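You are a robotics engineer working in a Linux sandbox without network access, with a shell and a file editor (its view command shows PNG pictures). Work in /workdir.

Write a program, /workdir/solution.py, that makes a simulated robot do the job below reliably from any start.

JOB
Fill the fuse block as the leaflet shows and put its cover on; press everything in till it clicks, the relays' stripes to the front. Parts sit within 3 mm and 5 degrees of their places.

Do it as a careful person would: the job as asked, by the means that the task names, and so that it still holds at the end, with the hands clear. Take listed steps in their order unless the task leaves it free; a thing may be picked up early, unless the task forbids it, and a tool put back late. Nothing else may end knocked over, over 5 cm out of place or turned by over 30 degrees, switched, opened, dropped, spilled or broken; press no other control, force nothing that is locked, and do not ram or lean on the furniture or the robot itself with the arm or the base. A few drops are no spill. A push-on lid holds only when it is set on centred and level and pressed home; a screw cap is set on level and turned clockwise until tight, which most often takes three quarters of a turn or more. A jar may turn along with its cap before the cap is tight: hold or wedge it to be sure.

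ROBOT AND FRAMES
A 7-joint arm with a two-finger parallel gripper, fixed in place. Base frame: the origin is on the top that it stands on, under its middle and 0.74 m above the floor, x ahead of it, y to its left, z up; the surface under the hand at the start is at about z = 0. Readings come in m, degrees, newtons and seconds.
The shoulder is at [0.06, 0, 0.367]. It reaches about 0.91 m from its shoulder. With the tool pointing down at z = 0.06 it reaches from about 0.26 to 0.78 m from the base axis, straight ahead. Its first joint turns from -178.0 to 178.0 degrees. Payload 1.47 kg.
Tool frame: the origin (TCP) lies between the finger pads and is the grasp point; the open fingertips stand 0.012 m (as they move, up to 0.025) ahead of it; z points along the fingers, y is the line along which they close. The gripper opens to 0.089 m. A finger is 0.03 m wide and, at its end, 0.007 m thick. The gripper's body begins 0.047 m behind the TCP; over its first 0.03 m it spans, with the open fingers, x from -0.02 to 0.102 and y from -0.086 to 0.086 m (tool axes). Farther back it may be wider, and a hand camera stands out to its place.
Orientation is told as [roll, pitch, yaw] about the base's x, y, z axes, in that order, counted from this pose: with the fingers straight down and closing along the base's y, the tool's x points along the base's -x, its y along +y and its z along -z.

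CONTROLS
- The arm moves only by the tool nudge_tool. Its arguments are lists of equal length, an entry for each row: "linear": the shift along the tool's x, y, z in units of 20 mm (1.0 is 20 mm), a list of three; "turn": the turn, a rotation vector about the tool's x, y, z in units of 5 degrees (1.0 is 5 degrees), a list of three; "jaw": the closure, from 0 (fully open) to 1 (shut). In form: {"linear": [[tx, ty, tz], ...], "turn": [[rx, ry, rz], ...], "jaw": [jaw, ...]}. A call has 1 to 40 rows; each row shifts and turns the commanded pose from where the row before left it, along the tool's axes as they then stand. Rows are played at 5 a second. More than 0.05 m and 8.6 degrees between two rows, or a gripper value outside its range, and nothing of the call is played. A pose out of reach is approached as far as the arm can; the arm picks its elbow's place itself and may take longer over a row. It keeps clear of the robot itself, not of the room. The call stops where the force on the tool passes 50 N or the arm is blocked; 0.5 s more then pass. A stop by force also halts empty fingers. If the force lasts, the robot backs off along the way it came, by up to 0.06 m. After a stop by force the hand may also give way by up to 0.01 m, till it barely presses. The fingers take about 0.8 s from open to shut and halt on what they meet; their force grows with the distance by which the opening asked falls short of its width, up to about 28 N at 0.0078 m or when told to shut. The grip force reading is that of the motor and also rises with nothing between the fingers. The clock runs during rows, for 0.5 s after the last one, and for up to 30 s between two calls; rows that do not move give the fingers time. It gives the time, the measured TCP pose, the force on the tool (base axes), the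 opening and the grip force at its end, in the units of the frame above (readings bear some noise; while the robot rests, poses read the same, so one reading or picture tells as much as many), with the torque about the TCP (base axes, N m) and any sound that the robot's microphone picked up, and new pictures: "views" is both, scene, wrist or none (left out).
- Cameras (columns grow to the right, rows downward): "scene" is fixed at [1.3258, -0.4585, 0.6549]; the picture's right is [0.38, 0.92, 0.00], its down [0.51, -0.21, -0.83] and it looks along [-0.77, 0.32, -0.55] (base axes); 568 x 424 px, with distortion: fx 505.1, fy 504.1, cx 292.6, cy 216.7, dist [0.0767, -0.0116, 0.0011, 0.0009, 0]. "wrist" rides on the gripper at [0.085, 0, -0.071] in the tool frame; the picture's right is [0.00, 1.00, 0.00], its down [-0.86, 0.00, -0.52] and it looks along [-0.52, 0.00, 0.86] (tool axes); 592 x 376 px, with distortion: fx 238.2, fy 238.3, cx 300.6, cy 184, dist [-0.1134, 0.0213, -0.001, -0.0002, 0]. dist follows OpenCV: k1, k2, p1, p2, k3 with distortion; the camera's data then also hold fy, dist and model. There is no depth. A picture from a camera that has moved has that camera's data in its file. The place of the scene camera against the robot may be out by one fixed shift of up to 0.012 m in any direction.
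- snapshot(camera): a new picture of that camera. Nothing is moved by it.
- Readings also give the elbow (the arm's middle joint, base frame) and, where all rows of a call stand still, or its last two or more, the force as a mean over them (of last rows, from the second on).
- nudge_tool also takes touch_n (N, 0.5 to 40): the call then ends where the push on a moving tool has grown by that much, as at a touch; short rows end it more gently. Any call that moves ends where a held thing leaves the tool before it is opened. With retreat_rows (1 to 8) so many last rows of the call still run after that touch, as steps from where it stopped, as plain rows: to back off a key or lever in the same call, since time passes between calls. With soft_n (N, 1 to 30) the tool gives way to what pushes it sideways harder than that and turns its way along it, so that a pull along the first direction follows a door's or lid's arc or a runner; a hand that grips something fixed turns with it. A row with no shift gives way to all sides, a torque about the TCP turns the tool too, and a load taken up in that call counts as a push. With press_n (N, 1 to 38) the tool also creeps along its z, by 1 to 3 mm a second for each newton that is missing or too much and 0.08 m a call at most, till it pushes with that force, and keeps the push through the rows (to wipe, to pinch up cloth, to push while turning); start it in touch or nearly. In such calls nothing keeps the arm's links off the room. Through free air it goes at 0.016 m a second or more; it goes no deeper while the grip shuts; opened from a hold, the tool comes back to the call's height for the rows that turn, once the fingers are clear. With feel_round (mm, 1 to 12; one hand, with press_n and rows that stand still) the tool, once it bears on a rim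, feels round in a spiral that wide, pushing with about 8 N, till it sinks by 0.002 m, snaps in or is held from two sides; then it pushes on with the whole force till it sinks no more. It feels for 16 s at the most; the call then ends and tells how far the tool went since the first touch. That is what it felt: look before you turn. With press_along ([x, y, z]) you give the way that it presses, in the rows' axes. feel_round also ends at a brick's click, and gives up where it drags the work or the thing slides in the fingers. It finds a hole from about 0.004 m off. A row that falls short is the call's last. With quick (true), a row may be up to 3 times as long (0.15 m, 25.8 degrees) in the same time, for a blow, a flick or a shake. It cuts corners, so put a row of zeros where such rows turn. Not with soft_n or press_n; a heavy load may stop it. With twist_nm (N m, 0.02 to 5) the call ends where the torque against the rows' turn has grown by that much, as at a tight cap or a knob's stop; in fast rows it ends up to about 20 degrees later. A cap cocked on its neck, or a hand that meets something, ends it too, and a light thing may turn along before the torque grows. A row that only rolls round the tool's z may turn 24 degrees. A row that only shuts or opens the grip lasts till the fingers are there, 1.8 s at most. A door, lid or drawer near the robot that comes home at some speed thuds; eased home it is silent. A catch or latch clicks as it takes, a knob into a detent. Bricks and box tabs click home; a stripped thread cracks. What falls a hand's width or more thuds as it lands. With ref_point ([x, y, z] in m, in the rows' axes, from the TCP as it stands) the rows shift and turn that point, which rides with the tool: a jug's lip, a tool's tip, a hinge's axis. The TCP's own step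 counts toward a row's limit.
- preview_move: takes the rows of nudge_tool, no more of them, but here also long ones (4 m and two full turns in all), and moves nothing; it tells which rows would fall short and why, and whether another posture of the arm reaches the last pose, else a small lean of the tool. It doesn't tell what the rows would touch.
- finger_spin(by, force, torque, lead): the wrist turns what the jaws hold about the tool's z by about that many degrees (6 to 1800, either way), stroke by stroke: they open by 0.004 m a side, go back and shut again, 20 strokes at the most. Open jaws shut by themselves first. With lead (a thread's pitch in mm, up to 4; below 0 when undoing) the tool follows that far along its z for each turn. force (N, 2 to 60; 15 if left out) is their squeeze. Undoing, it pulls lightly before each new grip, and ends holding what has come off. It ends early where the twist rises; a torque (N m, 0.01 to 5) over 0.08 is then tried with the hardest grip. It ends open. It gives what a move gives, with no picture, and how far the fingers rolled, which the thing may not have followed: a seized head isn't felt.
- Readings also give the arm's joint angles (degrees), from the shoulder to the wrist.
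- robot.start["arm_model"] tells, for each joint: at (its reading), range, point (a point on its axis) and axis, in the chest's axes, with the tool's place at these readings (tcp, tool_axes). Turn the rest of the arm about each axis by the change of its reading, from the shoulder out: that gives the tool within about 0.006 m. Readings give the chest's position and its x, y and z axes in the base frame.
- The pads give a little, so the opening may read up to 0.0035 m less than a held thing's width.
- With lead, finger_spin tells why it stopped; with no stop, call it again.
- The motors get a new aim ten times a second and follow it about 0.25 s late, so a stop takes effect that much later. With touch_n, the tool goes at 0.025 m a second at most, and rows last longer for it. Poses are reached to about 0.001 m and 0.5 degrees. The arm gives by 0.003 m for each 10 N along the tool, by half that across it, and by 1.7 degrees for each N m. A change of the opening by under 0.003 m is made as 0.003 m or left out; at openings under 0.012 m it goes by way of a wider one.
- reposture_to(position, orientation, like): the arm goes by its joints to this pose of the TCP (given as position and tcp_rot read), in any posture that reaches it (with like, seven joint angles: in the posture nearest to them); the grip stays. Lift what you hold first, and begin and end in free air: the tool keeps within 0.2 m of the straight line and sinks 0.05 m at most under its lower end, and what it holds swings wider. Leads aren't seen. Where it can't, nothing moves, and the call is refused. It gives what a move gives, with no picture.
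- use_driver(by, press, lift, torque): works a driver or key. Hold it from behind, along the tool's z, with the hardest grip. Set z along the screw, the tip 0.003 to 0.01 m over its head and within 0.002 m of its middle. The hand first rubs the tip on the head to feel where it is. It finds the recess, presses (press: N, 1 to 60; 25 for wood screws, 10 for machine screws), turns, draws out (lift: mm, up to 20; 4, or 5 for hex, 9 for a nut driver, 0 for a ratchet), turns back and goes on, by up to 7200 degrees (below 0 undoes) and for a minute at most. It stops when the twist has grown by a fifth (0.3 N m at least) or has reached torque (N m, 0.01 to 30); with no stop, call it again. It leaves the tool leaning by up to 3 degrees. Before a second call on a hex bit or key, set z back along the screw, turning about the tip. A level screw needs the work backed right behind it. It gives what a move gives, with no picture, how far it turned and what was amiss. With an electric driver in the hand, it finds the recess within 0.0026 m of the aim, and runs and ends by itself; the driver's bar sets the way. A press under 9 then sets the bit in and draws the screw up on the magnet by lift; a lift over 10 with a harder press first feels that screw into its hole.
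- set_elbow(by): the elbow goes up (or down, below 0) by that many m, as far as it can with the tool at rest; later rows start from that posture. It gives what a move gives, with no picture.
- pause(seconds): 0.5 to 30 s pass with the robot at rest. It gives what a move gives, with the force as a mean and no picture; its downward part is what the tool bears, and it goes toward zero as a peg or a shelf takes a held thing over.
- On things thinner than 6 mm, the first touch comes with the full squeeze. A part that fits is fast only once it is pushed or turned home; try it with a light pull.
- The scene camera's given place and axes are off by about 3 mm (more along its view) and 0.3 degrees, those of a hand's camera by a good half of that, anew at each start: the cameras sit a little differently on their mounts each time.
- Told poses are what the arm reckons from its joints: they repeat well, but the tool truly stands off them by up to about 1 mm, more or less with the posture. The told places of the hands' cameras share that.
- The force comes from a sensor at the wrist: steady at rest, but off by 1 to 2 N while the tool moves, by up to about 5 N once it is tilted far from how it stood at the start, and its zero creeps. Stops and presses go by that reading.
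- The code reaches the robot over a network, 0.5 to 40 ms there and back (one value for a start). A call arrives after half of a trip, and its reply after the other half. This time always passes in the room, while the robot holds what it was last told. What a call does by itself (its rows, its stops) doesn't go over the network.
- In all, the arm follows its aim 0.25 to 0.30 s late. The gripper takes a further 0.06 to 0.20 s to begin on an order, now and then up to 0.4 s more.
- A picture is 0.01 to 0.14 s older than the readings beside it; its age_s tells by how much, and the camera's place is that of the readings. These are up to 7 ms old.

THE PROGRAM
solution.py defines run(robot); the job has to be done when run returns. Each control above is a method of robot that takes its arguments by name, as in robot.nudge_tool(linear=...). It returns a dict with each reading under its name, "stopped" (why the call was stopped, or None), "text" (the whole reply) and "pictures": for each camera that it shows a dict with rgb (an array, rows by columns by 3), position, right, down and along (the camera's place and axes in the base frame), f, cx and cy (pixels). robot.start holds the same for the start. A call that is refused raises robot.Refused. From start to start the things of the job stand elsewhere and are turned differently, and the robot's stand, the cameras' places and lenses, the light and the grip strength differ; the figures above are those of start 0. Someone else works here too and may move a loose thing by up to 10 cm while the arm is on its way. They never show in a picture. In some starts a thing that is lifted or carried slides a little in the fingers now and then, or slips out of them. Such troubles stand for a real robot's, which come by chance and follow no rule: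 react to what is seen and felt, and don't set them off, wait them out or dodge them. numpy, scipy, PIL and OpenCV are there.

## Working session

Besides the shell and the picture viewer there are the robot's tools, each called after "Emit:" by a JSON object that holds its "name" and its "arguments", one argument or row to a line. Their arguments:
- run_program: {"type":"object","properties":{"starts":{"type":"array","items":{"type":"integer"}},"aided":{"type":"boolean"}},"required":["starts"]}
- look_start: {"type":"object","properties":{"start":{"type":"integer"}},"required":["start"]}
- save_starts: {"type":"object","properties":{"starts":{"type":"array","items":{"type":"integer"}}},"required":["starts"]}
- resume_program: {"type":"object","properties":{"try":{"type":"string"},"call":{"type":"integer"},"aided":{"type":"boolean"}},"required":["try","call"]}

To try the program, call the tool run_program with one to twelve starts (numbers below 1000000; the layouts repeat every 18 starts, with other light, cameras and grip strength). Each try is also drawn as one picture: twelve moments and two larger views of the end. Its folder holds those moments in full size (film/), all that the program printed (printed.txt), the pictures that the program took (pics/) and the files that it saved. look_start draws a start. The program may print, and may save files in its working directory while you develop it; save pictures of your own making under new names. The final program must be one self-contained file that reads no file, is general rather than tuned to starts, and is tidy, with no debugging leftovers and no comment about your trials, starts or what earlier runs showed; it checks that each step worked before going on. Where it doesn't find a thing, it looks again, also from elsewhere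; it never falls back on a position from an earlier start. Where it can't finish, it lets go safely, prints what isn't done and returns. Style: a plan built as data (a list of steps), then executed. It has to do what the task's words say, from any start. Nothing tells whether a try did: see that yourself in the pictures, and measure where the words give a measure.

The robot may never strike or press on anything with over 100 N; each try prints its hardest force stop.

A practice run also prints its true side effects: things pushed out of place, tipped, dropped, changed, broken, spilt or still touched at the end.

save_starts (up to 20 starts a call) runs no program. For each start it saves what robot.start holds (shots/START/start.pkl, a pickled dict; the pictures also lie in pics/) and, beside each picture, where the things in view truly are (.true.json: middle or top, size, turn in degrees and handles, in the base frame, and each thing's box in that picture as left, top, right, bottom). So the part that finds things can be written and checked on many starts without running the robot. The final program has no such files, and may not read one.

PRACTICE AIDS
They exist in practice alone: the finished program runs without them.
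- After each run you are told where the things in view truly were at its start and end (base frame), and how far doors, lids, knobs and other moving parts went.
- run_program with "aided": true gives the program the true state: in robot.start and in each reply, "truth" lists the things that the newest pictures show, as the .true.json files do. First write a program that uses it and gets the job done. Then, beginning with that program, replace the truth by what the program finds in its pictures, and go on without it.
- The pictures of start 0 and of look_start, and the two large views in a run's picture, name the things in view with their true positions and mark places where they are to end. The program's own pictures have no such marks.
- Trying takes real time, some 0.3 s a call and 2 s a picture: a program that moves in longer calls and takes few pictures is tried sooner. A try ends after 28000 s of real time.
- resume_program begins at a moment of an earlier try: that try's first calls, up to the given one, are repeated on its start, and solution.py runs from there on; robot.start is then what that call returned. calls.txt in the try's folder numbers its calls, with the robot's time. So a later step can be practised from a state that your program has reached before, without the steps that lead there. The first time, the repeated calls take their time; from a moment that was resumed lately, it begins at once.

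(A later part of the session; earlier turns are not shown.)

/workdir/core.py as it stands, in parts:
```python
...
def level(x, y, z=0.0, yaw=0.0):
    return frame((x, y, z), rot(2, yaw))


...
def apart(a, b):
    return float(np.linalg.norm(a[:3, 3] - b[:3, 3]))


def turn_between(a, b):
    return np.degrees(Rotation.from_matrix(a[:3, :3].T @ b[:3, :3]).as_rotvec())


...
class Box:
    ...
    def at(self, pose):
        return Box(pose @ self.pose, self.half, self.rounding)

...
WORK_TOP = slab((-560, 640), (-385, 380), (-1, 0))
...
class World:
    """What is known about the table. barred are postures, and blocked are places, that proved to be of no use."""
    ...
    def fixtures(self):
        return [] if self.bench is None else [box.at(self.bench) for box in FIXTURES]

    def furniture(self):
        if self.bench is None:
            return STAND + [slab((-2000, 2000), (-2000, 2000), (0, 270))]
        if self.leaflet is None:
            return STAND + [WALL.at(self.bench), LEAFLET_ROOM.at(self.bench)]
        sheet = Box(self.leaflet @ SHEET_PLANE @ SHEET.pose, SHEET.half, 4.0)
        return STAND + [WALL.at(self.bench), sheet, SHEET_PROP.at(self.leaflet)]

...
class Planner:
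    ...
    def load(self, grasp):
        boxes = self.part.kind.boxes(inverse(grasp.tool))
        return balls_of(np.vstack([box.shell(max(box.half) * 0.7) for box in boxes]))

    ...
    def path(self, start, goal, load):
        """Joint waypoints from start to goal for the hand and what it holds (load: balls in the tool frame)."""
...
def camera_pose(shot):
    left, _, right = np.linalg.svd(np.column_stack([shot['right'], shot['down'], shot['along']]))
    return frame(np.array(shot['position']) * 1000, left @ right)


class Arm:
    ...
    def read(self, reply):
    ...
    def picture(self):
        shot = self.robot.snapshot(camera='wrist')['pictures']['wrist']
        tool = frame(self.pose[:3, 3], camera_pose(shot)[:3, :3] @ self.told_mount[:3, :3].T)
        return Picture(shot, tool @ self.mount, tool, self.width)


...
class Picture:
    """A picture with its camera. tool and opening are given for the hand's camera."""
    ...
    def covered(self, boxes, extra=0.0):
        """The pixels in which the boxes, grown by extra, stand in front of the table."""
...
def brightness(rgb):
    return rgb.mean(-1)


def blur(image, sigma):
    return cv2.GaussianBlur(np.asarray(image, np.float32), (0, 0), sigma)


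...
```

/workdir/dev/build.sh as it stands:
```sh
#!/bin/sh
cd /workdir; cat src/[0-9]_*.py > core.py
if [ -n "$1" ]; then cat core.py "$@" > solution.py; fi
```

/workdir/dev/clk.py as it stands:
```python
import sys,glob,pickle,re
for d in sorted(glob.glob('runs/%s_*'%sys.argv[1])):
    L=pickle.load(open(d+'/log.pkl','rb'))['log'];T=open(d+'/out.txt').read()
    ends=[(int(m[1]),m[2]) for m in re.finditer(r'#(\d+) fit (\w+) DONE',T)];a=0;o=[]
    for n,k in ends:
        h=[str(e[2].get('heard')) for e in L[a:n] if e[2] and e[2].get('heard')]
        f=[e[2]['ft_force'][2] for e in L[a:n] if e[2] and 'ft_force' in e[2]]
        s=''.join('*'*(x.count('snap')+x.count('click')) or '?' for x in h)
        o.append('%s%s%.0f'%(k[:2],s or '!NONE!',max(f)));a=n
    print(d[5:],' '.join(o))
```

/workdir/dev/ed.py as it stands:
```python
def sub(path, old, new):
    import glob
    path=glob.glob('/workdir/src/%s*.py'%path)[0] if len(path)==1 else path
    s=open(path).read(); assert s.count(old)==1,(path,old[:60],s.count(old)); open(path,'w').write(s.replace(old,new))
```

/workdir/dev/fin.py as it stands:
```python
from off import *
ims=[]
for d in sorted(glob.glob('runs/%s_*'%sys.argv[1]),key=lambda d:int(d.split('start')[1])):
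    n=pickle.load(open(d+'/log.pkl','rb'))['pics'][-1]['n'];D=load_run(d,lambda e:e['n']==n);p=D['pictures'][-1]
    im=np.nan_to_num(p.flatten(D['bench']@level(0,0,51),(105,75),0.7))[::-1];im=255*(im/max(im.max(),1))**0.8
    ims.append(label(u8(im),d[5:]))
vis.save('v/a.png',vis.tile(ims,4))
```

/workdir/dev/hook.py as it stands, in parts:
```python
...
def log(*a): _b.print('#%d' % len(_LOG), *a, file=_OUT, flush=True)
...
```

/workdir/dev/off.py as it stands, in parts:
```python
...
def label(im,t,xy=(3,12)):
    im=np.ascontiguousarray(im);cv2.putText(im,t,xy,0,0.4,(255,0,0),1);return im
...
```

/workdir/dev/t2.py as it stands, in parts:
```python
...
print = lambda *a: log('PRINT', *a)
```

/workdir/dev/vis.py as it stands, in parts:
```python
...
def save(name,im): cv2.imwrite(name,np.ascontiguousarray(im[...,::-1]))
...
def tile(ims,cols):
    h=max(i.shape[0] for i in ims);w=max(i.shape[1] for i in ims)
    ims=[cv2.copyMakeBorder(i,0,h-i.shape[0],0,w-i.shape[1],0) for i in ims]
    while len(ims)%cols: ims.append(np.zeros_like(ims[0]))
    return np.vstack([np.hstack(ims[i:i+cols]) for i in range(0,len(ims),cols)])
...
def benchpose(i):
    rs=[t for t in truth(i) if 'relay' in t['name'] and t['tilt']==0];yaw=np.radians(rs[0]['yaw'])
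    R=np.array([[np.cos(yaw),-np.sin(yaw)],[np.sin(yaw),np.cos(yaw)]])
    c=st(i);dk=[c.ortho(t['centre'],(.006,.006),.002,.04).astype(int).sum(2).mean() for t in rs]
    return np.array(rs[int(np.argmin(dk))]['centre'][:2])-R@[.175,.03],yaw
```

```bash
cd /workdir/dev && cat > /tmp/e1.py <<'E'
from ed import sub
sub('5', '''    hue, saturation, value = np.moveaxis(cv2.cvtColor(picture.rgb, cv2.COLOR_RGB2HSV), -1, 0)
    dark = value < 0.45 * np.percentile(value, 75)
    wood = (hue > 14) & (hue < 40) & (saturation > 0.4) & ~dark
''', '''    value, (red, green, _) = picture.rgb.max(2), np.moveaxis(blur(picture.rgb, 1) + 10, -1, 0)
    dark, redness = value < 0.45 * np.percentile(value, 75), np.log(red / green)
    wood = np.clip((redness - np.median(redness[~dark]) - 0.05) / 0.08, 0, 1) * ~dark
''')
E
PYTHONPATH=. python3 /tmp/e1.py; cd ..; dev/build.sh; cat > dev/r3.py <<'E'
from off import *
import os,good_021
from multiprocessing import Pool
def one(d):
    if not os.path.exists(d+'/log.pkl') or not os.path.exists(d+'/pics/000_scene.json'): return
    D=pickle.load(open(d+'/log.pkl','rb'))
    if 'bench' not in D or not D['pics']: return
    st=int(d.split('start')[1]);c,y=vis.benchpose(st%18);B=level(c[0]*1e3,c[1]*1e3,0,np.degrees(y))
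    sc=json.load(open(d+'/pics/000_scene.json'));sc['rgb']=cv2.imread(d+'/pics/000_scene.png')[...,::-1]
    P=[Picture(sc,camera_pose(sc))]
    for e in D['pics'][:2]:
        sh=dict(e['shot']);sh['rgb']=cv2.imdecode(e['png'],1)[...,::-1];P.append(Picture(sh,e['tool']@D['mount'],e['tool'],e['opening']))
    o=[]
    for p in P:
        for f in (good_021.rough_bench,rough_bench):
            s,b=f(p);o+=[s,apart(b,B)+2*np.linalg.norm(turn_between(b,B))]
    return st,o
if __name__=='__main__':
    seen={}
    for d in sorted(glob.glob('runs/02[13]_*')+glob.glob('runs/01[2-8]_*')): seen[d.split('start')[1]]=d
    with Pool(2) as pl: R=[r for r in pl.map(one,seen.values()) if r]
    for st,o in R: print(st,' | '.join('%.2f/%3.0f %.2f/%3.0f'%tuple(o[i:i+4]) for i in (0,4,8)))
E
time python3 dev/r3.py
```

```text
10 0.63/ 11 0.66/  9 | 0.75/  3 0.75/  3 | 0.65/  3 0.65/  3
11 0.70/ 17 0.66/ 15 | 0.79/  6 0.79/  6 | 0.54/  5 0.54/  5
12 0.73/ 13 0.71/ 11 | 0.74/  5 0.76/  4 | 0.67/  5 0.67/  5
13 0.77/  7 0.76/  7 | 0.83/  1 0.83/  1 | 0.58/  3 0.58/  3
14 0.75/ 15 0.76/ 16 | 0.75/  3 0.82/  3 | 0.48/  3 0.68/  3
15 0.72/  7 0.74/  7 | 0.74/  3 0.76/  3 | 0.46/  7 0.47/  7
16 0.73/ 13 0.73/ 12 | 0.75/  1 0.80/  1 | 0.50/  2 0.54/  1
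2 0.70/  9 0.68/  9 | 0.67/  1 0.67/  1 | 0.40/  8 0.40/  8
4 0.74/ 17 0.77/ 16 | 0.66/  3 0.77/  3 | 0.40/  6 0.47/  8
5 0.74/ 11 0.77/ 11 | 0.53/  4 0.68/  2 | 0.30/ 27 0.41/  3
6 0.82/ 11 0.81/ 11 | 0.69/  1 0.71/  0 | 0.43/ 26 0.46/  6
9 0.72/ 16 0.70/ 14 | 0.73/  1 0.83/  1 | 0.58/  1 0.61/  2
7 0.67/ 15 0.65/ 15 | 0.75/  0 0.80/  0 | 0.46/  3 0.53/  2
0 0.70/ 18 0.71/ 15 | 0.74/  1 0.82/  1 | 0.47/  2 0.51/  3
17 0.66/ 12 0.65/ 12 | 0.70/  5 0.73/  5 | 0.70/  6 0.69/  6
1 0.72/ 21 0.72/ 18 | 0.71/  4 0.76/  3 | 0.64/  2 0.65/  2
8 0.71/  2 0.72/  0 | 0.80/  1 0.82/  1 | 0.67/  1 0.69/  1
18 0.74/ 13 0.74/ 14 | 0.76/  1 0.81/  1 | 0.49/  3 0.51/  3
19 0.64/ 19 0.62/ 17 | 0.75/  3 0.76/  2 | 0.66/  3 0.66/  3
21 0.77/  6 0.76/  6 | 0.82/  1 0.82/  1 | 0.56/  4 0.56/  4
22 0.64/ 13 0.65/  4 | 0.74/  3 0.75/  3 | 0.50/  8 0.50/  8
24 0.77/  9 0.76/  9 | 0.71/  1 0.71/  1 | 0.46/  7 0.46/  7
32 0.74/ 12 0.74/ 12 | 0.77/  3 0.79/  3 | 0.66/  3 0.66/  3
20 0.75/ 16 0.75/ 16 | 0.77/  1 0.78/  1 | 0.52/  3 0.52/  3
23 0.74/ 15 0.72/ 14 | 0.80/  1 0.82/  1 | 0.50/  1 0.50/  2
25 0.66/ 12 0.71/ 10 | 0.68/  3 0.79/  2 | 0.34/ 12 0.49/  3
26 0.77/ 12 0.77/ 11 | 0.65/  3 0.81/  1 | 0.34/ 11 0.51/  3
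27 0.75/  5 0.75/  5 | 0.77/  1 0.78/  1 | 0.68/  1 0.68/  1
28 0.76/ 16 0.75/ 16 | 0.73/  9 0.72/  4 | 0.64/  9 0.64/  9
29 0.75/ 17 0.75/ 16 | 0.77/  5 0.80/  5 | 0.44/  8 0.46/ 11
30 0.73/ 13 0.75/ 13 | 0.75/  6 0.79/  5 | 0.70/  6 0.70/  6
33 0.71/  8 0.75/  8 | 0.51/  5 0.78/  3 | 0.48/ 30 0.63/  4
34 0.75/ 10 0.75/ 11 | 0.57/  3 0.78/  1 | 0.32/ 20 0.39/  4
35 0.68/  9 0.68/  7 | 0.58/  8 0.73/  6 | 0.62/ 11 0.67/  8
39 0.76/ 19 0.75/ 18 | 0.78/  1 0.80/  1 | 0.52/  2 0.56/  2
40 0.75/ 13 0.76/ 12 | 0.76/  3 0.79/  3 | 0.58/  7 0.58/  7
41 0.67/ 13 0.72/ 13 | 0.76/  1 0.78/  1 | 0.66/  1 0.66/  1
42 0.74/ 12 0.74/ 12 | 0.81/  1 0.81/  1 | 0.73/  1 0.72/  1
43 0.72/ 15 0.74/ 15 | 0.57/  1 0.70/  0 | 0.58/  1 0.62/  2
44 0.73/ 15 0.74/ 15 | 0.79/  0 0.80/  0 | 0.51/  2 0.51/  2
45 0.64/ 15 0.61/ 14 | 0.75/  0 0.77/  0 | 0.65/ 14 0.64/ 14
46 0.73/ 11 0.72/ 11 | 0.82/  3 0.82/  3 | 0.68/  3 0.68/  3
47 0.72/ 15 0.72/ 15 | 0.78/  5 0.78/  5 | 0.61/  9 0.61/  9
48 0.68/ 12 0.68/ 12 | 0.77/  5 0.78/  5 | 0.68/  6 0.68/  6
49 0.75/ 16 0.73/ 15 | 0.83/  1 0.86/  1 | 0.50/  2 0.52/  3
50 0.74/ 15 0.73/ 15 | 0.60/  3 0.68/  2 | 0.50/  3 0.54/  5
51 0.75/ 19 0.74/ 19 | 0.73/  2 0.76/  2 | 0.46/  8 0.48/  7
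52 0.72/  6 0.70/  7 | 0.77/  1 0.78/  0 | 0.57/  2 0.57/  2
53 0.69/ 10 0.68/ 10 | 0.25/  6 0.75/  5 | 0.26/  6 0.75/  5
54 0.72/ 10 0.70/  9 | 0.70/  0 0.70/  0 | 0.41/  1 0.41/  2
55 0.64/ 11 0.69/ 12 | 0.51/  6 0.75/  3 | 0.52/  7 0.64/  5
56 0.70/ 10 0.69/  9 | 0.80/  1 0.80/  1 | 0.53/ 13 0.53/ 13
57 0.71/ 13 0.70/ 14 | 0.81/  1 0.81/  1 | 0.57/  2 0.57/  2
58 0.72/  9 0.74/ 10 | 0.76/  3 0.77/  3 | 0.50/  8 0.50/  8
59 0.74/ 10 0.74/  9 | 0.73/  1 0.77/  1 | 0.63/  1 0.66/  1
60 0.75/  9 0.74/  9 | 0.70/  1 0.72/  1 | 0.44/  4 0.47/  5
61 0.64/  7 0.61/ 10 | 0.75/  2 0.80/  1 | 0.46/  2 0.49/  2
62 0.68/ 13 0.67/ 13 | 0.77/  1 0.80/  1 | 0.48/  2 0.50/  3
63 0.64/ 14 0.60/ 17 | 0.79/  1 0.79/  1 | 0.64/  1 0.64/  1
real	4m37.271s
user	8m24.478s
sys	0m5.194s
```

```bash
cd /workdir && python3 dev/clk.py 023; mv runs/023_start53 runs/x023_start53; python3 dev/fin.py 023; mv runs/x023_start53 runs/023_start53
```

```text
023_start52 R1*23 R2*21 R3*18 F1*20 F2*30 F3*28 F4*26 F5*26 F6*27 F7*20 F8*29 bl*25
023_start53 
023_start54 R1*33 R2*48 R3*48 F1*26 F2*20 F3*28 F4*32 F5*32 F6*33 F7*27 F8*30 bl*47
023_start55 R1*26 R2*26 R3*17 F1*21 F2*29 F3*24 F4*22 F5*22 F6*23 F7*25 F8*27 bl*25
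023_start56 R1*21 R2*22 R3*28 F1*27 F2*26 F3*24 F4*33 F5*32 F6*31 F7*21 F8*32 bl*22
023_start57 R1*30 R2*26 R3*27 F1*29 F2*25 F3*28 F4*33 F5*23 F6*30 F7*28 F8*23 bl*31
023_start58 R1*30 R2*25 R3*31 F1*22 F2*21 F3*24 F4*24 F5*23 F6*25 F7*31 F8*32 bl*32
023_start59 R1*29 R2*20 R3*21 F1*27 F2*29 F3*31 F4*25 F5*22 F6*22 F7*27 F8*31 bl*24
023_start60 R1*14 R2*26 R3*14 F1*30 F2*25 F3*23 F4*27 F5*28 F6*18 F7*19 F8*29 bl*19
023_start61 R1*28 R2*28 R3*29 F1*25 F2*30 F3*30 F4*28 F5*31 F6*18 F7*24 F8*19 bl*19
023_start62 R1*16 R2*24 R3*25 F1*28 F2*23 F3*24 F4*27 F5*21 F6*30 F7*31 F8*31 bl*31
023_start63 R1*14 R2*18 R3*21 F1*25 F2*22 F3*25 F4*20 F5*18 F6*31 F7*31 F8*26 bl*20
```

View /workdir/v/a.png

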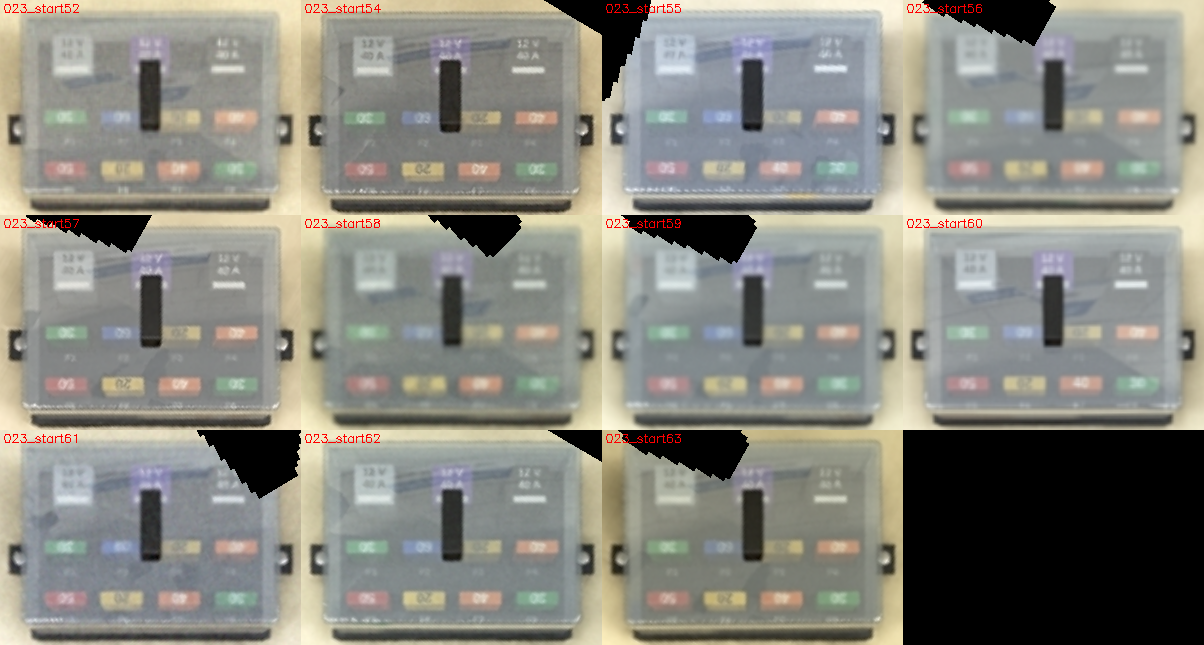

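```bash
cd /workdir && grep -E "press|sink" runs/023_start54/out.txt | cut -c1-260 | sed -n '1,12p;$p'; echo; sed -n '/^#35[0-9]/,/^#37[0-9]/p' runs/023_start59/out.txt | cut -c1-200 | head -20; echo; sed -n '/^#29[0-9]/,/^#32[0-9]/p' runs/023_start60/out.txt | cut -c1-200 | head; echo; grep -n -B3 -A32 "F2 DONE" runs/023_start56/out.txt | cut -c1-150 | tail -32
```

```text
#67 sink 4 [0.3 0.4 9.6]
#68 sink 14 5.9
#87   press 60.1/1 60.1/5 60.1/9 60.0/13 59.7/17 59.4/19 58.9/23 58.3/27 58.1/29 57.9/33 54.2/3* 54.4/1
#103 sink 4 [-0.  -0.1  7.5]
#104 sink 14 4.2
#135   press 59.5/1 59.7/5 59.7/8 59.6/12 59.3/15 58.8/17 57.9/20 54.4/16* 54.4/20 54.4/24 54.4/28 54.4/32 54.4/36 54.4/34 54.4/37 54.4/38 54.4/38 54.3/40 54.3/42 54.3/42 54.3/42 54.3/45 54.3/48 54.4/3
#152 sink 4 [0.3 0.1 8.1]
#153 sink 14 5.1
#187   press 60.2/1 60.2/4 60.2/7 60.2/11 60.1/14 59.6/16 59.3/19 58.7/22 58.6/23 54.5/19* 54.5/23 54.5/26 54.5/30 54.5/33 54.5/37 54.5/38 54.4/40 54.4/39 54.4/41 54.4/42 54.4/42 54.4/44 54.4/45 54.4/45 54.4/46 54.4/48 54.7/2
#208 sink 4 [ 0.1  0.  14.9]
#209 sink 14 14.5
#213 sink 4 [-0.  -0.9 15.1]
#711   press 82.9/0 82.8/4 82.8/8 82.7/12 82.7/15 82.6/18 82.6/22 82.5/25 81.6/25* 81.6/31 81.6/34 81.6/33 81.6/36 81.6/36 81.6/36 81.6/38 81.6/40 81.6/40 81.6/42 81.6/43 81.5/46 81.6/45 81.5/47 81.7/1

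#352 REFUSED reposture_to it found no way there; nothing moved
#354 REFUSED reposture_to it found no way there; nothing moved
#356 REFUSED reposture_to it found no way there; nothing moved
#358 REFUSED reposture_to it found no way there; nothing moved
#360 REFUSED reposture_to it found no way there; nothing moved
#362 REFUSED reposture_to it found no way there; nothing moved
#363 REFUSED reposture_to it found no way there; nothing moved
#364 REFUSED reposture_to it found no way there; nothing moved
#364 PRINT Trying again: the arm found no way.
#369 find_stray None
#371 find_stray None

#290   press 54.7/1 54.7/4 54.6/10 54.5/13 54.2/16 53.8/19 53.3/22 52.9/25 49.0/20* 49.4/0
#291 fit F2 DONE t=517
#296 inspect True yellow lying [-111.9   26.6    5.3] LEAN err 
#300 PRINT Trying again: the hand met something on its way down.
#304 find_stray None
#306 find_stray None
#310 inspect True yellow lying [-112.7   27.     6. ] LEAN err 
#316 drag [-125.4   19.8    6. ]
#319 inspect True yellow lying [-122.8   24.2    4.4] err 
#324   there True clar 0.74 share 0.89

68-#289 inspect True yellow lying [  -5.4 -125.6    4.5] err 
69-#294   there True clar 0.69 share 0.92
70-#296 pick w29/29.2 lean 0 final False goal lying d [ 0.  -0.3 -0.3]
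71-#300   down True z 4.4 F [-0.2  0.   0.4]
72-#306 inspect True yellow lying [-180.2 -180.7    4.5] err 
73-#311   there True clar 0.77 share 0.98
74-#313 pick w29/29.2 lean -55 final True goal standing d [ 0.   0.5 -0.6]
75-#315 REFUSED reposture_to it found no way there; nothing moved
76-#322 sink 4 [-1.1  0.8 12.8]
77-#323 sink 14 12.0
78-#327 sink 4 [-0.2  0.2 13. ]
79-#328 sink 14 12.7
80-#332 sink 4 [ 1.1  0.4 12.8]
81-#333 sink 14 12.2
82-#337 sink 4 [ 0.4 -0.4 12.7]
83-#338 sink 14 12.6
84-#342 sink 4 [ 0.1 -1.9 12.7]
85-#343 sink 14 12.6
86-#347 sink 4 [ 1.7 -0.2 12.7]
87-#348 sink 14 12.6
88-#352 sink 4 [-2.9  1.  12.7]
89-#353 sink 14 12.3
90-#357 sink 4 [ 0.2  3.6 12.8]
91-#358 sink 14 12.7
92-#362 sink 4 [-1.4 -1.  12.5]
93-#363 sink 14 12.6
94-#367 sink 4 [ 1.2 -1.1 12.7]
95-#368 sink 14 12.6
96-#371 sink 4 [ 0.3 -3.3 12.7]
97-#372 sink 14 12.5
98-#376 sink 4 [ 1.6  2.  12.4]
99-#377 sink 14 5.0
```

```bash
cd /workdir && python3 - <<'E'
import glob,re,numpy as np
for d in sorted(glob.glob('runs/02[13]_*')):
    L=open(d+'/out.txt').read().split('\n');o=[];last=None
    for l in L:
        w=l.split()
        if len(w)>2 and w[1]=='press': last=w
        if len(w)>2 and w[1]=='fit':
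            nom={'R':53,'F':49.6,'b':80.2}[w[2][0]];o.append('%.1f'%(float(last[-1].split('/')[0])-nom))
    print(d[-2:],' '.join(o))
E
```

```text
40 -0.4 -0.1 0.1 -0.3 0.1 -0.4 -0.1 0.4 -0.4 -0.4 -0.2 -0.1
41 -0.4 -0.2 -0.2 0.0 -0.1 0.4 -0.1 -0.4 -0.5 -0.3 0.0 -0.3
42 -0.2 -0.2 -0.4 -0.1 -0.3 -0.5 -0.3 -0.5 -0.4 -0.4 -0.5 -0.5
43 -0.3 -0.4 -0.6 -0.4 -0.7 0.1 -0.2 -0.5 -0.2 -0.5 -0.2 -0.7
44 0.0 0.0 0.9 0.2 0.2 0.4 0.2 0.0 0.1 0.4 0.2 0.2
45 0.8 -0.2 -0.1 -0.1 -0.5 -0.3 -0.1 -0.1 -0.1 -0.4 -0.3 -0.4
46 -0.1 -0.1 0.7 -0.1 -0.2 -0.4 0.3 0.7 0.0 0.1 -0.1 -0.3
47 -0.2 -0.3 -0.1 -0.2 -0.4 -0.4 -0.3 -0.3 -0.6 0.0 -0.3 -0.3
48 -0.1 0.4 -0.2 -0.2 -0.2 -0.4 -0.4 0.0 -0.1 -0.4 -0.3 -0.4
49 0.9 -0.1 -0.1 -0.2 -0.1 -0.1 0.0 0.1 -0.2 0.1 0.0 0.0
50 -0.3 -0.7 -0.5 -0.1 -0.6 -0.3 -0.3 0.4 0.1 -0.5 0.6 -0.4
51 -0.7 0.3 -0.8 -0.9 -0.8 -0.5 -0.9 -0.8 -0.8 -0.9 -0.8 -0.8
52 0.3 0.5 0.4 0.7 0.3 0.3 0.3 0.4 0.2 0.7 0.5 0.5
53 
54 1.4 1.4 1.7 1.1 1.6 1.4 1.6 1.1 1.4 1.6 1.5 1.5
55 -0.9 -0.7 0.5 -0.6 -0.8 -0.9 -0.1 -0.5 -0.5 -0.6 -0.6 -0.7
56 -0.5 -0.1 -0.2 -0.3 -0.3 0.1 -0.4 -0.4 -0.5 0.0 -0.3 -0.5
57 -0.2 -0.2 -0.2 -0.4 0.0 -0.2 -0.3 -0.1 -0.3 -0.3 -0.1 -0.3
58 -0.1 -0.1 -0.1 -0.2 0.1 -0.2 0.0 -0.2 -0.1 -0.4 -0.3 -0.5
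59 0.1 0.5 0.2 0.0 0.6 0.3 0.3 0.1 0.5 0.1 0.0 0.0
60 1.0 -0.5 0.2 -0.1 -0.2 -0.3 -0.5 -0.3 -0.4 0.7 -0.5 -0.3
61 -0.4 -0.4 -0.5 -0.2 -0.5 -0.5 -0.6 -0.6 0.5 0.0 -0.4 -0.6
62 0.8 -0.3 -0.1 -0.3 0.3 -0.1 -0.1 0.3 -0.3 -0.2 0.0 -0.2
63 -0.2 -0.5 -0.5 -0.4 -0.1 -0.4 -0.1 -0.1 -0.4 -0.6 -0.3 -0.3
```

```bash
cd /workdir && grep -E "calib|sink|DONE|down" runs/023_start54/out.txt | cut -d' ' -f2- | tr '\n' ';' | sed 's/sink //g; s/DONE[^;]*;/\n/g' | cut -c1-420; python3 - <<'E'
import sys;sys.path.insert(0,'dev')
import vis
print(vis.benchpose(0))
E
```

```text
calib 4 bench [502.05, -100.65, -0.01] 0.23 holder [-209.9   29.7] mount [1.5 0.8 0.5] [-0.01, -0.06, 0.04] agree 84;calib 9 bench [501.68, -100.15, 0.04] 0.16 holder [-209.9   29.9] mount [1.3 0.4 0.4] [-0.03, -0.19, 0.09] agree 159;  down True z 13.0 F [ 0.1 -0.2  0.3];  down True z 25.0 F [-0.3  0.2  0.8];4 [0.3 0.4 9.6];14 5.9;fit R1 
4 [-0.  -0.1  7.5];14 4.2;fit R2 
4 [0.3 0.1 8.1];14 5.1;fit R3 
4 [ 0.1  0.  14.9];14 14.5;4 [-0.  -0.9 15.1];14 15.0;4 [ 0.9  1.  12.3];14 7.9;20 7.0;fit F1 
  down True z 4.9 F [ 0.  -0.1  0.6];4 [-0.4 -0.2 10.3];14 6.0;fit F2 
4 [-0.3  0.2 13.2];14 13.3;4 [ 0.1 -0.8 10.5];14 6.0;fit F3 
  down True z 8.9 F [ 0.1 -0.1  0.2];4 [-0.3  0.4 13.6];14 13.5;4 [ 0.4 -1.4 13.7];14 13.7;4 [-0.1  0.6 13.5];14 13.6;4 [-0.5  2.7 10.2];14 5.9;fit F4 
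  down True z 4.8 F [ 0.4 -0.2  0.4];4 [-0.7  0.6 13.1];14 13.2;4 [-0.  -0.  10.5];14 5.9;fit F5 
  down True z 10.7 F [0.  0.  0.7];4 [-0.1  0.3 10.9];14 9.3;20 5.6;fit F6 
  down True z 4.0 F [0.  0.2 0.6];4 [-0.   0.6 13.7];14 13.0;4 [ 0.3 -1.7 13.1];14 13.0;4 [-1.   2.8 13.2];14 13.2;4 [ 0.2  1.2 13.3];14 13.3;4 [ 1.1 -0.3 10.1];14 5.6;fit F7 
4 [-0.   0.5 12.2];14 7.9;20 7.2;fit F8 
4 [-0.5 -0.3 -0.3];fit block 
(array([ 0.5, -0.1]), np.float64(0.0))
```

```bash
cd /workdir/dev && cat > /tmp/e1.py <<'E'
from ed import sub
sub('8', "self.arm.clicks > clicks and height < 1.2:", "self.arm.clicks > clicks and height < 2.4:")
sub('8', "return touched and abs(height) < 2.2 and (self.arm.clicks > clicks or load[2] > 40 and height < 0.8)",
 "return touched and abs(height) < 3 and (self.arm.clicks > clicks or load[2] > 40 and height < 0.8)")
E
PYTHONPATH=. python3 /tmp/e1.py; cd ..; dev/build.sh
```

```text
(no output)
```

Emit:
{"name": "save_starts", "arguments": {
  "starts": [1000,1001,1002,1003,1004,1005,1006,1007,1008,1009,1010,1011,1012,1013,1014,1015,1016,1017,1018,1019]
}}

```text
shots/1000: start.pkl, pics/000_scene.true.json, pics/000_wrist.true.json
shots/1001: start.pkl, pics/000_scene.true.json, pics/000_wrist.true.json
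shots/1002: start.pkl, pics/000_scene.true.json, pics/000_wrist.true.json
shots/1003: start.pkl, pics/000_scene.true.json, pics/000_wrist.true.json
shots/1004: start.pkl, pics/000_scene.true.json, pics/000_wrist.true.json
shots/1005: start.pkl, pics/000_scene.true.json, pics/000_wrist.true.json
shots/1006: start.pkl, pics/000_scene.true.json, pics/000_wrist.true.json
shots/1007: start.pkl, pics/000_scene.true.json, pics/000_wrist.true.json
shots/1008: start.pkl, pics/000_scene.true.json, pics/000_wrist.true.json
shots/1009: start.pkl, pics/000_scene.true.json, pics/000_wrist.true.json
shots/1010: start.pkl, pics/000_scene.true.json, pics/000_wrist.true.json
shots/1011: start.pkl, pics/000_scene.true.json, pics/000_wrist.true.json
shots/1012: start.pkl, pics/000_scene.true.json, pics/000_wrist.true.json
shots/1013: start.pkl, pics/000_scene.true.json, pics/000_wrist.true.json
shots/1014: start.pkl, pics/000_scene.true.json, pics/000_wrist.true.json
shots/1015: start.pkl, pics/000_scene.true.json, pics/000_wrist.true.json
shots/1016: start.pkl, pics/000_scene.true.json, pics/000_wrist.true.json
shots/1017: start.pkl, pics/000_scene.true.json, pics/000_wrist.true.json
shots/1018: start.pkl, pics/000_scene.true.json, pics/000_wrist.true.json
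shots/1019: start.pkl, pics/000_scene.true.json, pics/000_wrist.true.json
```

Emit:
{"name": "save_starts", "arguments": {
  "starts": [1020,1021,1022,1023,1024,1025,1026,1027,1028,1029,1030,1031,1032,1033,1034,1035,1036,1037,1038,1039]
}}

```text
shots/1020: start.pkl, pics/000_scene.true.json, pics/000_wrist.true.json
shots/1021: start.pkl, pics/000_scene.true.json, pics/000_wrist.true.json
shots/1022: start.pkl, pics/000_scene.true.json, pics/000_wrist.true.json
shots/1023: start.pkl, pics/000_scene.true.json, pics/000_wrist.true.json
shots/1024: start.pkl, pics/000_scene.true.json, pics/000_wrist.true.json
shots/1025: start.pkl, pics/000_scene.true.json, pics/000_wrist.true.json
shots/1026: start.pkl, pics/000_scene.true.json, pics/000_wrist.true.json
shots/1027: start.pkl, pics/000_scene.true.json, pics/000_wrist.true.json
shots/1028: start.pkl, pics/000_scene.true.json, pics/000_wrist.true.json
shots/1029: start.pkl, pics/000_scene.true.json, pics/000_wrist.true.json
shots/1030: start.pkl, pics/000_scene.true.json, pics/000_wrist.true.json
shots/1031: start.pkl, pics/000_scene.true.json, pics/000_wrist.true.json
shots/1032: start.pkl, pics/000_scene.true.json, pics/000_wrist.true.json
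shots/1033: start.pkl, pics/000_scene.true.json, pics/000_wrist.true.json
shots/1034: start.pkl, pics/000_scene.true.json, pics/000_wrist.true.json
shots/1035: start.pkl, pics/000_scene.true.json, pics/000_wrist.true.json
shots/1036: start.pkl, pics/000_scene.true.json, pics/000_wrist.true.json
shots/1037: start.pkl, pics/000_scene.true.json, pics/000_wrist.true.json
shots/1038: start.pkl, pics/000_scene.true.json, pics/000_wrist.true.json
shots/1039: start.pkl, pics/000_scene.true.json, pics/000_wrist.true.json
```

Emit:
{"name": "save_starts", "arguments": {
  "starts": [1040,1041,1042,1043,1044,1045,1046,1047,1048,1049,1050,1051,1052,1053,1054,1055,1056,1057,1058,1059]
}}

```text
shots/1040: start.pkl, pics/000_scene.true.json, pics/000_wrist.true.json
shots/1041: start.pkl, pics/000_scene.true.json, pics/000_wrist.true.json
shots/1042: start.pkl, pics/000_scene.true.json, pics/000_wrist.true.json
shots/1043: start.pkl, pics/000_scene.true.json, pics/000_wrist.true.json
shots/1044: start.pkl, pics/000_scene.true.json, pics/000_wrist.true.json
shots/1045: start.pkl, pics/000_scene.true.json, pics/000_wrist.true.json
shots/1046: start.pkl, pics/000_scene.true.json, pics/000_wrist.true.json
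shots/1047: start.pkl, pics/000_scene.true.json, pics/000_wrist.true.json
shots/1048: start.pkl, pics/000_scene.true.json, pics/000_wrist.true.json
shots/1049: start.pkl, pics/000_scene.true.json, pics/000_wrist.true.json
shots/1050: start.pkl, pics/000_scene.true.json, pics/000_wrist.true.json
shots/1051: start.pkl, pics/000_scene.true.json, pics/000_wrist.true.json
shots/1052: start.pkl, pics/000_scene.true.json, pics/000_wrist.true.json
shots/1053: start.pkl, pics/000_scene.true.json, pics/000_wrist.true.json
shots/1054: start.pkl, pics/000_scene.true.json, pics/000_wrist.true.json
shots/1055: start.pkl, pics/000_scene.true.json, pics/000_wrist.true.json
shots/1056: start.pkl, pics/000_scene.true.json, pics/000_wrist.true.json
shots/1057: start.pkl, pics/000_scene.true.json, pics/000_wrist.true.json
shots/1058: start.pkl, pics/000_scene.true.json, pics/000_wrist.true.json
shots/1059: start.pkl, pics/000_scene.true.json, pics/000_wrist.true.json
```

Emit:
{"name": "save_starts", "arguments": {
  "starts": [1060,1061,1062,1063,1064,1065,1066,1067,1068,1069,1070,1071,1072,1073,1074,1075,1076,1077,1078,1079]
}}

```text
shots/1060: start.pkl, pics/000_scene.true.json, pics/000_wrist.true.json
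shots/1061: start.pkl, pics/000_scene.true.json, pics/000_wrist.true.json
shots/1062: start.pkl, pics/000_scene.true.json, pics/000_wrist.true.json
shots/1063: start.pkl, pics/000_scene.true.json, pics/000_wrist.true.json
shots/1064: start.pkl, pics/000_scene.true.json, pics/000_wrist.true.json
shots/1065: start.pkl, pics/000_scene.true.json, pics/000_wrist.true.json
shots/1066: start.pkl, pics/000_scene.true.json, pics/000_wrist.true.json
shots/1067: start.pkl, pics/000_scene.true.json, pics/000_wrist.true.json
shots/1068: start.pkl, pics/000_scene.true.json, pics/000_wrist.true.json
shots/1069: start.pkl, pics/000_scene.true.json, pics/000_wrist.true.json
shots/1070: start.pkl, pics/000_scene.true.json, pics/000_wrist.true.json
shots/1071: start.pkl, pics/000_scene.true.json, pics/000_wrist.true.json
shots/1072: start.pkl, pics/000_scene.true.json, pics/000_wrist.true.json
shots/1073: start.pkl, pics/000_scene.true.json, pics/000_wrist.true.json
shots/1074: start.pkl, pics/000_scene.true.json, pics/000_wrist.true.json
shots/1075: start.pkl, pics/000_scene.true.json, pics/000_wrist.true.json
shots/1076: start.pkl, pics/000_scene.true.json, pics/000_wrist.true.json
shots/1077: start.pkl, pics/000_scene.true.json, pics/000_wrist.true.json
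shots/1078: start.pkl, pics/000_scene.true.json, pics/000_wrist.true.json
shots/1079: start.pkl, pics/000_scene.true.json, pics/000_wrist.true.json
```

Emit:
{"name": "save_starts", "arguments": {
  "starts": [1080,1081,1082,1083,1084,1085,1086,1087,1088,1089,1090,1091,1092,1093,1094,1095,1096,1097,1098,1099]
}}

```text
shots/1080: start.pkl, pics/000_scene.true.json, pics/000_wrist.true.json
shots/1081: start.pkl, pics/000_scene.true.json, pics/000_wrist.true.json
shots/1082: start.pkl, pics/000_scene.true.json, pics/000_wrist.true.json
shots/1083: start.pkl, pics/000_scene.true.json, pics/000_wrist.true.json
shots/1084: start.pkl, pics/000_scene.true.json, pics/000_wrist.true.json
shots/1085: start.pkl, pics/000_scene.true.json, pics/000_wrist.true.json
shots/1086: start.pkl, pics/000_scene.true.json, pics/000_wrist.true.json
shots/1087: start.pkl, pics/000_scene.true.json, pics/000_wrist.true.json
shots/1088: start.pkl, pics/000_scene.true.json, pics/000_wrist.true.json
shots/1089: start.pkl, pics/000_scene.true.json, pics/000_wrist.true.json
shots/1090: start.pkl, pics/000_scene.true.json, pics/000_wrist.true.json
shots/1091: start.pkl, pics/000_scene.true.json, pics/000_wrist.true.json
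shots/1092: start.pkl, pics/000_scene.true.json, pics/000_wrist.true.json
shots/1093: start.pkl, pics/000_scene.true.json, pics/000_wrist.true.json
shots/1094: start.pkl, pics/000_scene.true.json, pics/000_wrist.true.json
shots/1095: start.pkl, pics/000_scene.true.json, pics/000_wrist.true.json
shots/1096: start.pkl, pics/000_scene.true.json, pics/000_wrist.true.json
shots/1097: start.pkl, pics/000_scene.true.json, pics/000_wrist.true.json
shots/1098: start.pkl, pics/000_scene.true.json, pics/000_wrist.true.json
shots/1099: start.pkl, pics/000_scene.true.json, pics/000_wrist.true.json
```

Emit:
{"name": "save_starts", "arguments": {
  "starts": [1100,1101,1102,1103,1104,1105,1106,1107,1108,1109,1110,1111,1112,1113,1114,1115,1116,1117,1118,1119]
}}

```text
shots/1100: start.pkl, pics/000_scene.true.json, pics/000_wrist.true.json
shots/1101: start.pkl, pics/000_scene.true.json, pics/000_wrist.true.json
shots/1102: start.pkl, pics/000_scene.true.json, pics/000_wrist.true.json
shots/1103: start.pkl, pics/000_scene.true.json, pics/000_wrist.true.json
shots/1104: start.pkl, pics/000_scene.true.json, pics/000_wrist.true.json
shots/1105: start.pkl, pics/000_scene.true.json, pics/000_wrist.true.json
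shots/1106: start.pkl, pics/000_scene.true.json, pics/000_wrist.true.json
shots/1107: start.pkl, pics/000_scene.true.json, pics/000_wrist.true.json
shots/1108: start.pkl, pics/000_scene.true.json, pics/000_wrist.true.json
shots/1109: start.pkl, pics/000_scene.true.json, pics/000_wrist.true.json
shots/1110: start.pkl, pics/000_scene.true.json, pics/000_wrist.true.json
shots/1111: start.pkl, pics/000_scene.true.json, pics/000_wrist.true.json
shots/1112: start.pkl, pics/000_scene.true.json, pics/000_wrist.true.json
shots/1113: start.pkl, pics/000_scene.true.json, pics/000_wrist.true.json
shots/1114: start.pkl, pics/000_scene.true.json, pics/000_wrist.true.json
shots/1115: start.pkl, pics/000_scene.true.json, pics/000_wrist.true.json
shots/1116: start.pkl, pics/000_scene.true.json, pics/000_wrist.true.json
shots/1117: start.pkl, pics/000_scene.true.json, pics/000_wrist.true.json
shots/1118: start.pkl, pics/000_scene.true.json, pics/000_wrist.true.json
shots/1119: start.pkl, pics/000_scene.true.json, pics/000_wrist.true.json
```

Emit:
{"name": "save_starts", "arguments": {
  "starts": [1120,1121,1122,1123,1124,1125,1126,1127,1128,1129,1130,1131,1132,1133,1134,1135,1136,1137,1138,1139]
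}}

```text
shots/1120: start.pkl, pics/000_scene.true.json, pics/000_wrist.true.json
shots/1121: start.pkl, pics/000_scene.true.json, pics/000_wrist.true.json
shots/1122: start.pkl, pics/000_scene.true.json, pics/000_wrist.true.json
shots/1123: start.pkl, pics/000_scene.true.json, pics/000_wrist.true.json
shots/1124: start.pkl, pics/000_scene.true.json, pics/000_wrist.true.json
shots/1125: start.pkl, pics/000_scene.true.json, pics/000_wrist.true.json
shots/1126: start.pkl, pics/000_scene.true.json, pics/000_wrist.true.json
shots/1127: start.pkl, pics/000_scene.true.json, pics/000_wrist.true.json
shots/1128: start.pkl, pics/000_scene.true.json, pics/000_wrist.true.json
shots/1129: start.pkl, pics/000_scene.true.json, pics/000_wrist.true.json
shots/1130: start.pkl, pics/000_scene.true.json, pics/000_wrist.true.json
shots/1131: start.pkl, pics/000_scene.true.json, pics/000_wrist.true.json
shots/1132: start.pkl, pics/000_scene.true.json, pics/000_wrist.true.json
shots/1133: start.pkl, pics/000_scene.true.json, pics/000_wrist.true.json
shots/1134: start.pkl, pics/000_scene.true.json, pics/000_wrist.true.json
shots/1135: start.pkl, pics/000_scene.true.json, pics/000_wrist.true.json
shots/1136: start.pkl, pics/000_scene.true.json, pics/000_wrist.true.json
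shots/1137: start.pkl, pics/000_scene.true.json, pics/000_wrist.true.json
shots/1138: start.pkl, pics/000_scene.true.json, pics/000_wrist.true.json
shots/1139: start.pkl, pics/000_scene.true.json, pics/000_wrist.true.json
```

Emit:
{"name": "save_starts", "arguments": {
  "starts": [1140,1141,1142,1143,1144,1145,1146,1147,1148,1149,1150,1151,1152,1153,1154,1155,1156,1157,1158,1159]
}}

```text
shots/1140: start.pkl, pics/000_scene.true.json, pics/000_wrist.true.json
shots/1141: start.pkl, pics/000_scene.true.json, pics/000_wrist.true.json
shots/1142: start.pkl, pics/000_scene.true.json, pics/000_wrist.true.json
shots/1143: start.pkl, pics/000_scene.true.json, pics/000_wrist.true.json
shots/1144: start.pkl, pics/000_scene.true.json, pics/000_wrist.true.json
shots/1145: start.pkl, pics/000_scene.true.json, pics/000_wrist.true.json
shots/1146: start.pkl, pics/000_scene.true.json, pics/000_wrist.true.json
shots/1147: start.pkl, pics/000_scene.true.json, pics/000_wrist.true.json
shots/1148: start.pkl, pics/000_scene.true.json, pics/000_wrist.true.json
shots/1149: start.pkl, pics/000_scene.true.json, pics/000_wrist.true.json
shots/1150: start.pkl, pics/000_scene.true.json, pics/000_wrist.true.json
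shots/1151: start.pkl, pics/000_scene.true.json, pics/000_wrist.true.json
shots/1152: start.pkl, pics/000_scene.true.json, pics/000_wrist.true.json
shots/1153: start.pkl, pics/000_scene.true.json, pics/000_wrist.true.json
shots/1154: start.pkl, pics/000_scene.true.json, pics/000_wrist.true.json
shots/1155: start.pkl, pics/000_scene.true.json, pics/000_wrist.true.json
shots/1156: start.pkl, pics/000_scene.true.json, pics/000_wrist.true.json
shots/1157: start.pkl, pics/000_scene.true.json, pics/000_wrist.true.json
shots/1158: start.pkl, pics/000_scene.true.json, pics/000_wrist.true.json
shots/1159: start.pkl, pics/000_scene.true.json, pics/000_wrist.true.json
```

```bash
cd /workdir && cat > dev/x1.py <<'E'
from off import *
rows=[];S=list(range(1000,1160))
for st in S:
    s=pickle.load(open('shots/%d/start.pkl'%st,'rb'));sh=s['pictures']['wrist'];p=Picture(sh,camera_pose(sh))
    c,y=vis.benchpose(st%18);B=level(c[0]*1e3,c[1]*1e3,0,np.degrees(y))
    w=World(B);w.leaflet=B@level(30,195)
    m=p.covered([WORK_TOP.at(B)])&~p.covered(w.furniture()+w.fixtures(),15);m[200:]=False
    v=p.rgb[m];g=v.mean(1);v=v[g>np.percentile(g,30)];t=np.median(v,0)
    grey=brightness(p.rgb);noise=1.48*np.median(np.abs(grey-cv2.blur(grey,(3,3)))[m])/t.mean()
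    g1=np.hypot(*np.gradient(blur(grey,.5)));g2=np.hypot(*np.gradient(blur(grey,2)));top=g2>np.percentile(g2,98.5)
    sharp=np.percentile(g1[top],85)/np.percentile(g2[top],85)
    shade=np.percentile(g,5)/np.median(g)
    rows.append([t.mean(),np.log(t[0]/t[1]),np.log(t[2]/t[1]),noise,sharp,np.percentile(grey,3)/t.mean(),shade,sh['f'],sh['dist'][0]])
A=np.array(rows);np.set_printoptions(precision=3);pickle.dump((S,A),open('dev/x1.pkl','wb'))
for i,n in enumerate('tone rg bg noise sharp black shade f k1'.split()):
    o=np.argsort(A[:,i]);print(n,np.percentile(A[:,i],(0,10,50,90,100)),'low',[S[k] for k in o[:4]],'high',[S[k] for k in o[::-1][:4]])
Zs=(A-np.median(A,0))/A.std(0);d=np.linalg.norm(Zs[:,:7],axis=1);o=np.argsort(-d)[:20]
ims=[]
for k in o:
    ims.append(label(cv2.resize(cv2.imread('shots/%d/pics/000_wrist.png'%S[k])[...,::-1],(296,188),interpolation=cv2.INTER_AREA),'%d L%d'%(S[k],S[k]%18)))
    print(S[k],S[k]%18,Zs[k].round(1))
vis.save('v/a.png',vis.tile(ims,4))
E
python3 dev/x1.py
```

```text
tone [146.667 168.667 194.667 213.033 252.   ] low [1146, 1141, 1007, 1092] high [1070, 1137, 1087, 1029]
rg [-0.091  0.     0.03   0.064  0.126] low [1154, 1153, 1074, 1128] high [1157, 1036, 1017, 1109]
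bg [-0.251 -0.194 -0.149 -0.103 -0.036] low [1157, 1146, 1108, 1104] high [1070, 1154, 1006, 1148]
noise [0.002 0.003 0.005 0.009 0.012] low [1015, 1079, 1137, 1148] high [1141, 1092, 1099, 1108]
sharp [1.679 1.864 2.201 2.581 2.869] low [1039, 1129, 1119, 1141] high [1111, 1052, 1024, 1020]
black [0.024 0.037 0.049 0.063 0.085] low [1052, 1157, 1139, 1131] high [1015, 1019, 1005, 1138]
shade [0.346 0.55  0.671 0.776 0.836] low [1050, 1099, 1068, 1104] high [1066, 1158, 1058, 1022]
f [238.2 238.2 238.2 238.2 238.2] low [1000, 1001, 1002, 1003] high [1159, 1158, 1157, 1156]
k1 [-0.113 -0.113 -0.113 -0.113 -0.113] low [1000, 1001, 1002, 1003] high [1159, 1158, 1157, 1156]
1157 5 [-1.6  3.3 -2.7  0.5  1.4 -2.4 -2.   0.   0. ]
1141 7 [-2.6  0.5 -0.9  3.5 -1.7 -1.5  1.2  0.   0. ]
1070 8 [ 3.2 -1.   3.  -0.5  1.5  1.1  0.3  0.   0. ]
1154 2 [ 0.1 -4.1  1.9 -0.9  0.   0.8  1.1  0.   0. ]
1092 12 [-2.4 -1.2 -1.8  3.2 -0.9 -0.5  0.1  0.   0. ]
1099 1 [-0.6 -0.8  0.1  2.8  1.5 -0.6 -3.1  0.   0. ]
1017 9 [-0.4  3.  -2.4  2.3 -0.  -0.8 -0.   0.   0. ]
1104 6 [-1.8  0.3 -2.4 -0.3 -1.2 -0.8 -3.   0.   0. ]
1153 1 [-1.8 -2.6  1.   1.   1.1 -0.6 -2.6  0.   0. ]
1146 12 [-2.7  1.5 -2.6  1.1  0.9 -1.  -0.2  0.   0. ]
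1015 7 [ 2.   0.1  0.5 -1.2 -0.7  3.4 -0.1  0.   0. ]
1109 11 [-1.7  2.8 -2.   0.5  0.2 -1.2 -1.2  0.   0. ]
1029 3 [ 2.4 -1.4  1.7 -0.4  1.9  1.5  1.   0.   0. ]
1036 10 [ 0.9  3.2 -0.3  1.7 -0.9 -0.4  1.2  0.   0. ]
1052 8 [-0.8  0.6 -0.7  1.7  2.3 -2.4  0.7  0.   0. ]
1039 13 [ 1.4 -0.9  1.5 -0.9 -2.   1.8  1.4  0.   0. ]
1014 6 [-1.9  1.7 -1.8  1.6  0.5  0.2 -1.3  0.   0. ]
1108 10 [-0.6 -0.2 -2.4  2.4 -0.8  0.7  0.9  0.   0. ]
1137 3 [ 2.9 -0.7  1.3 -1.   0.3  1.5  0.1  0.   0. ]
1005 15 [ 1.2 -1.5  1.6 -0.9  0.2  2.4 -1.   0.   0. ]
```

View /workdir/v/a.png

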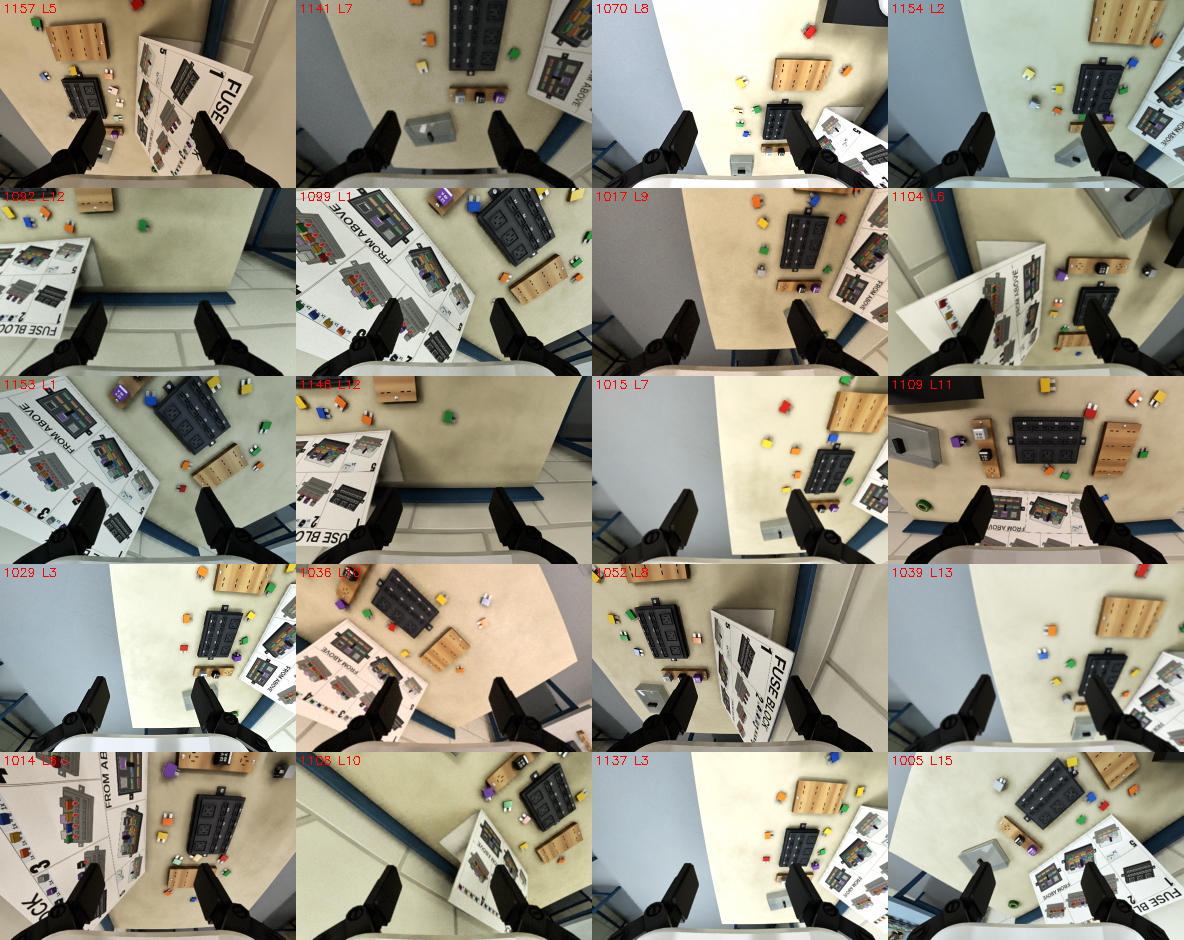

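```bash
cd /workdir && dev/build.sh dev/hook.py dev/t2.py
```

```text
(no output)
```

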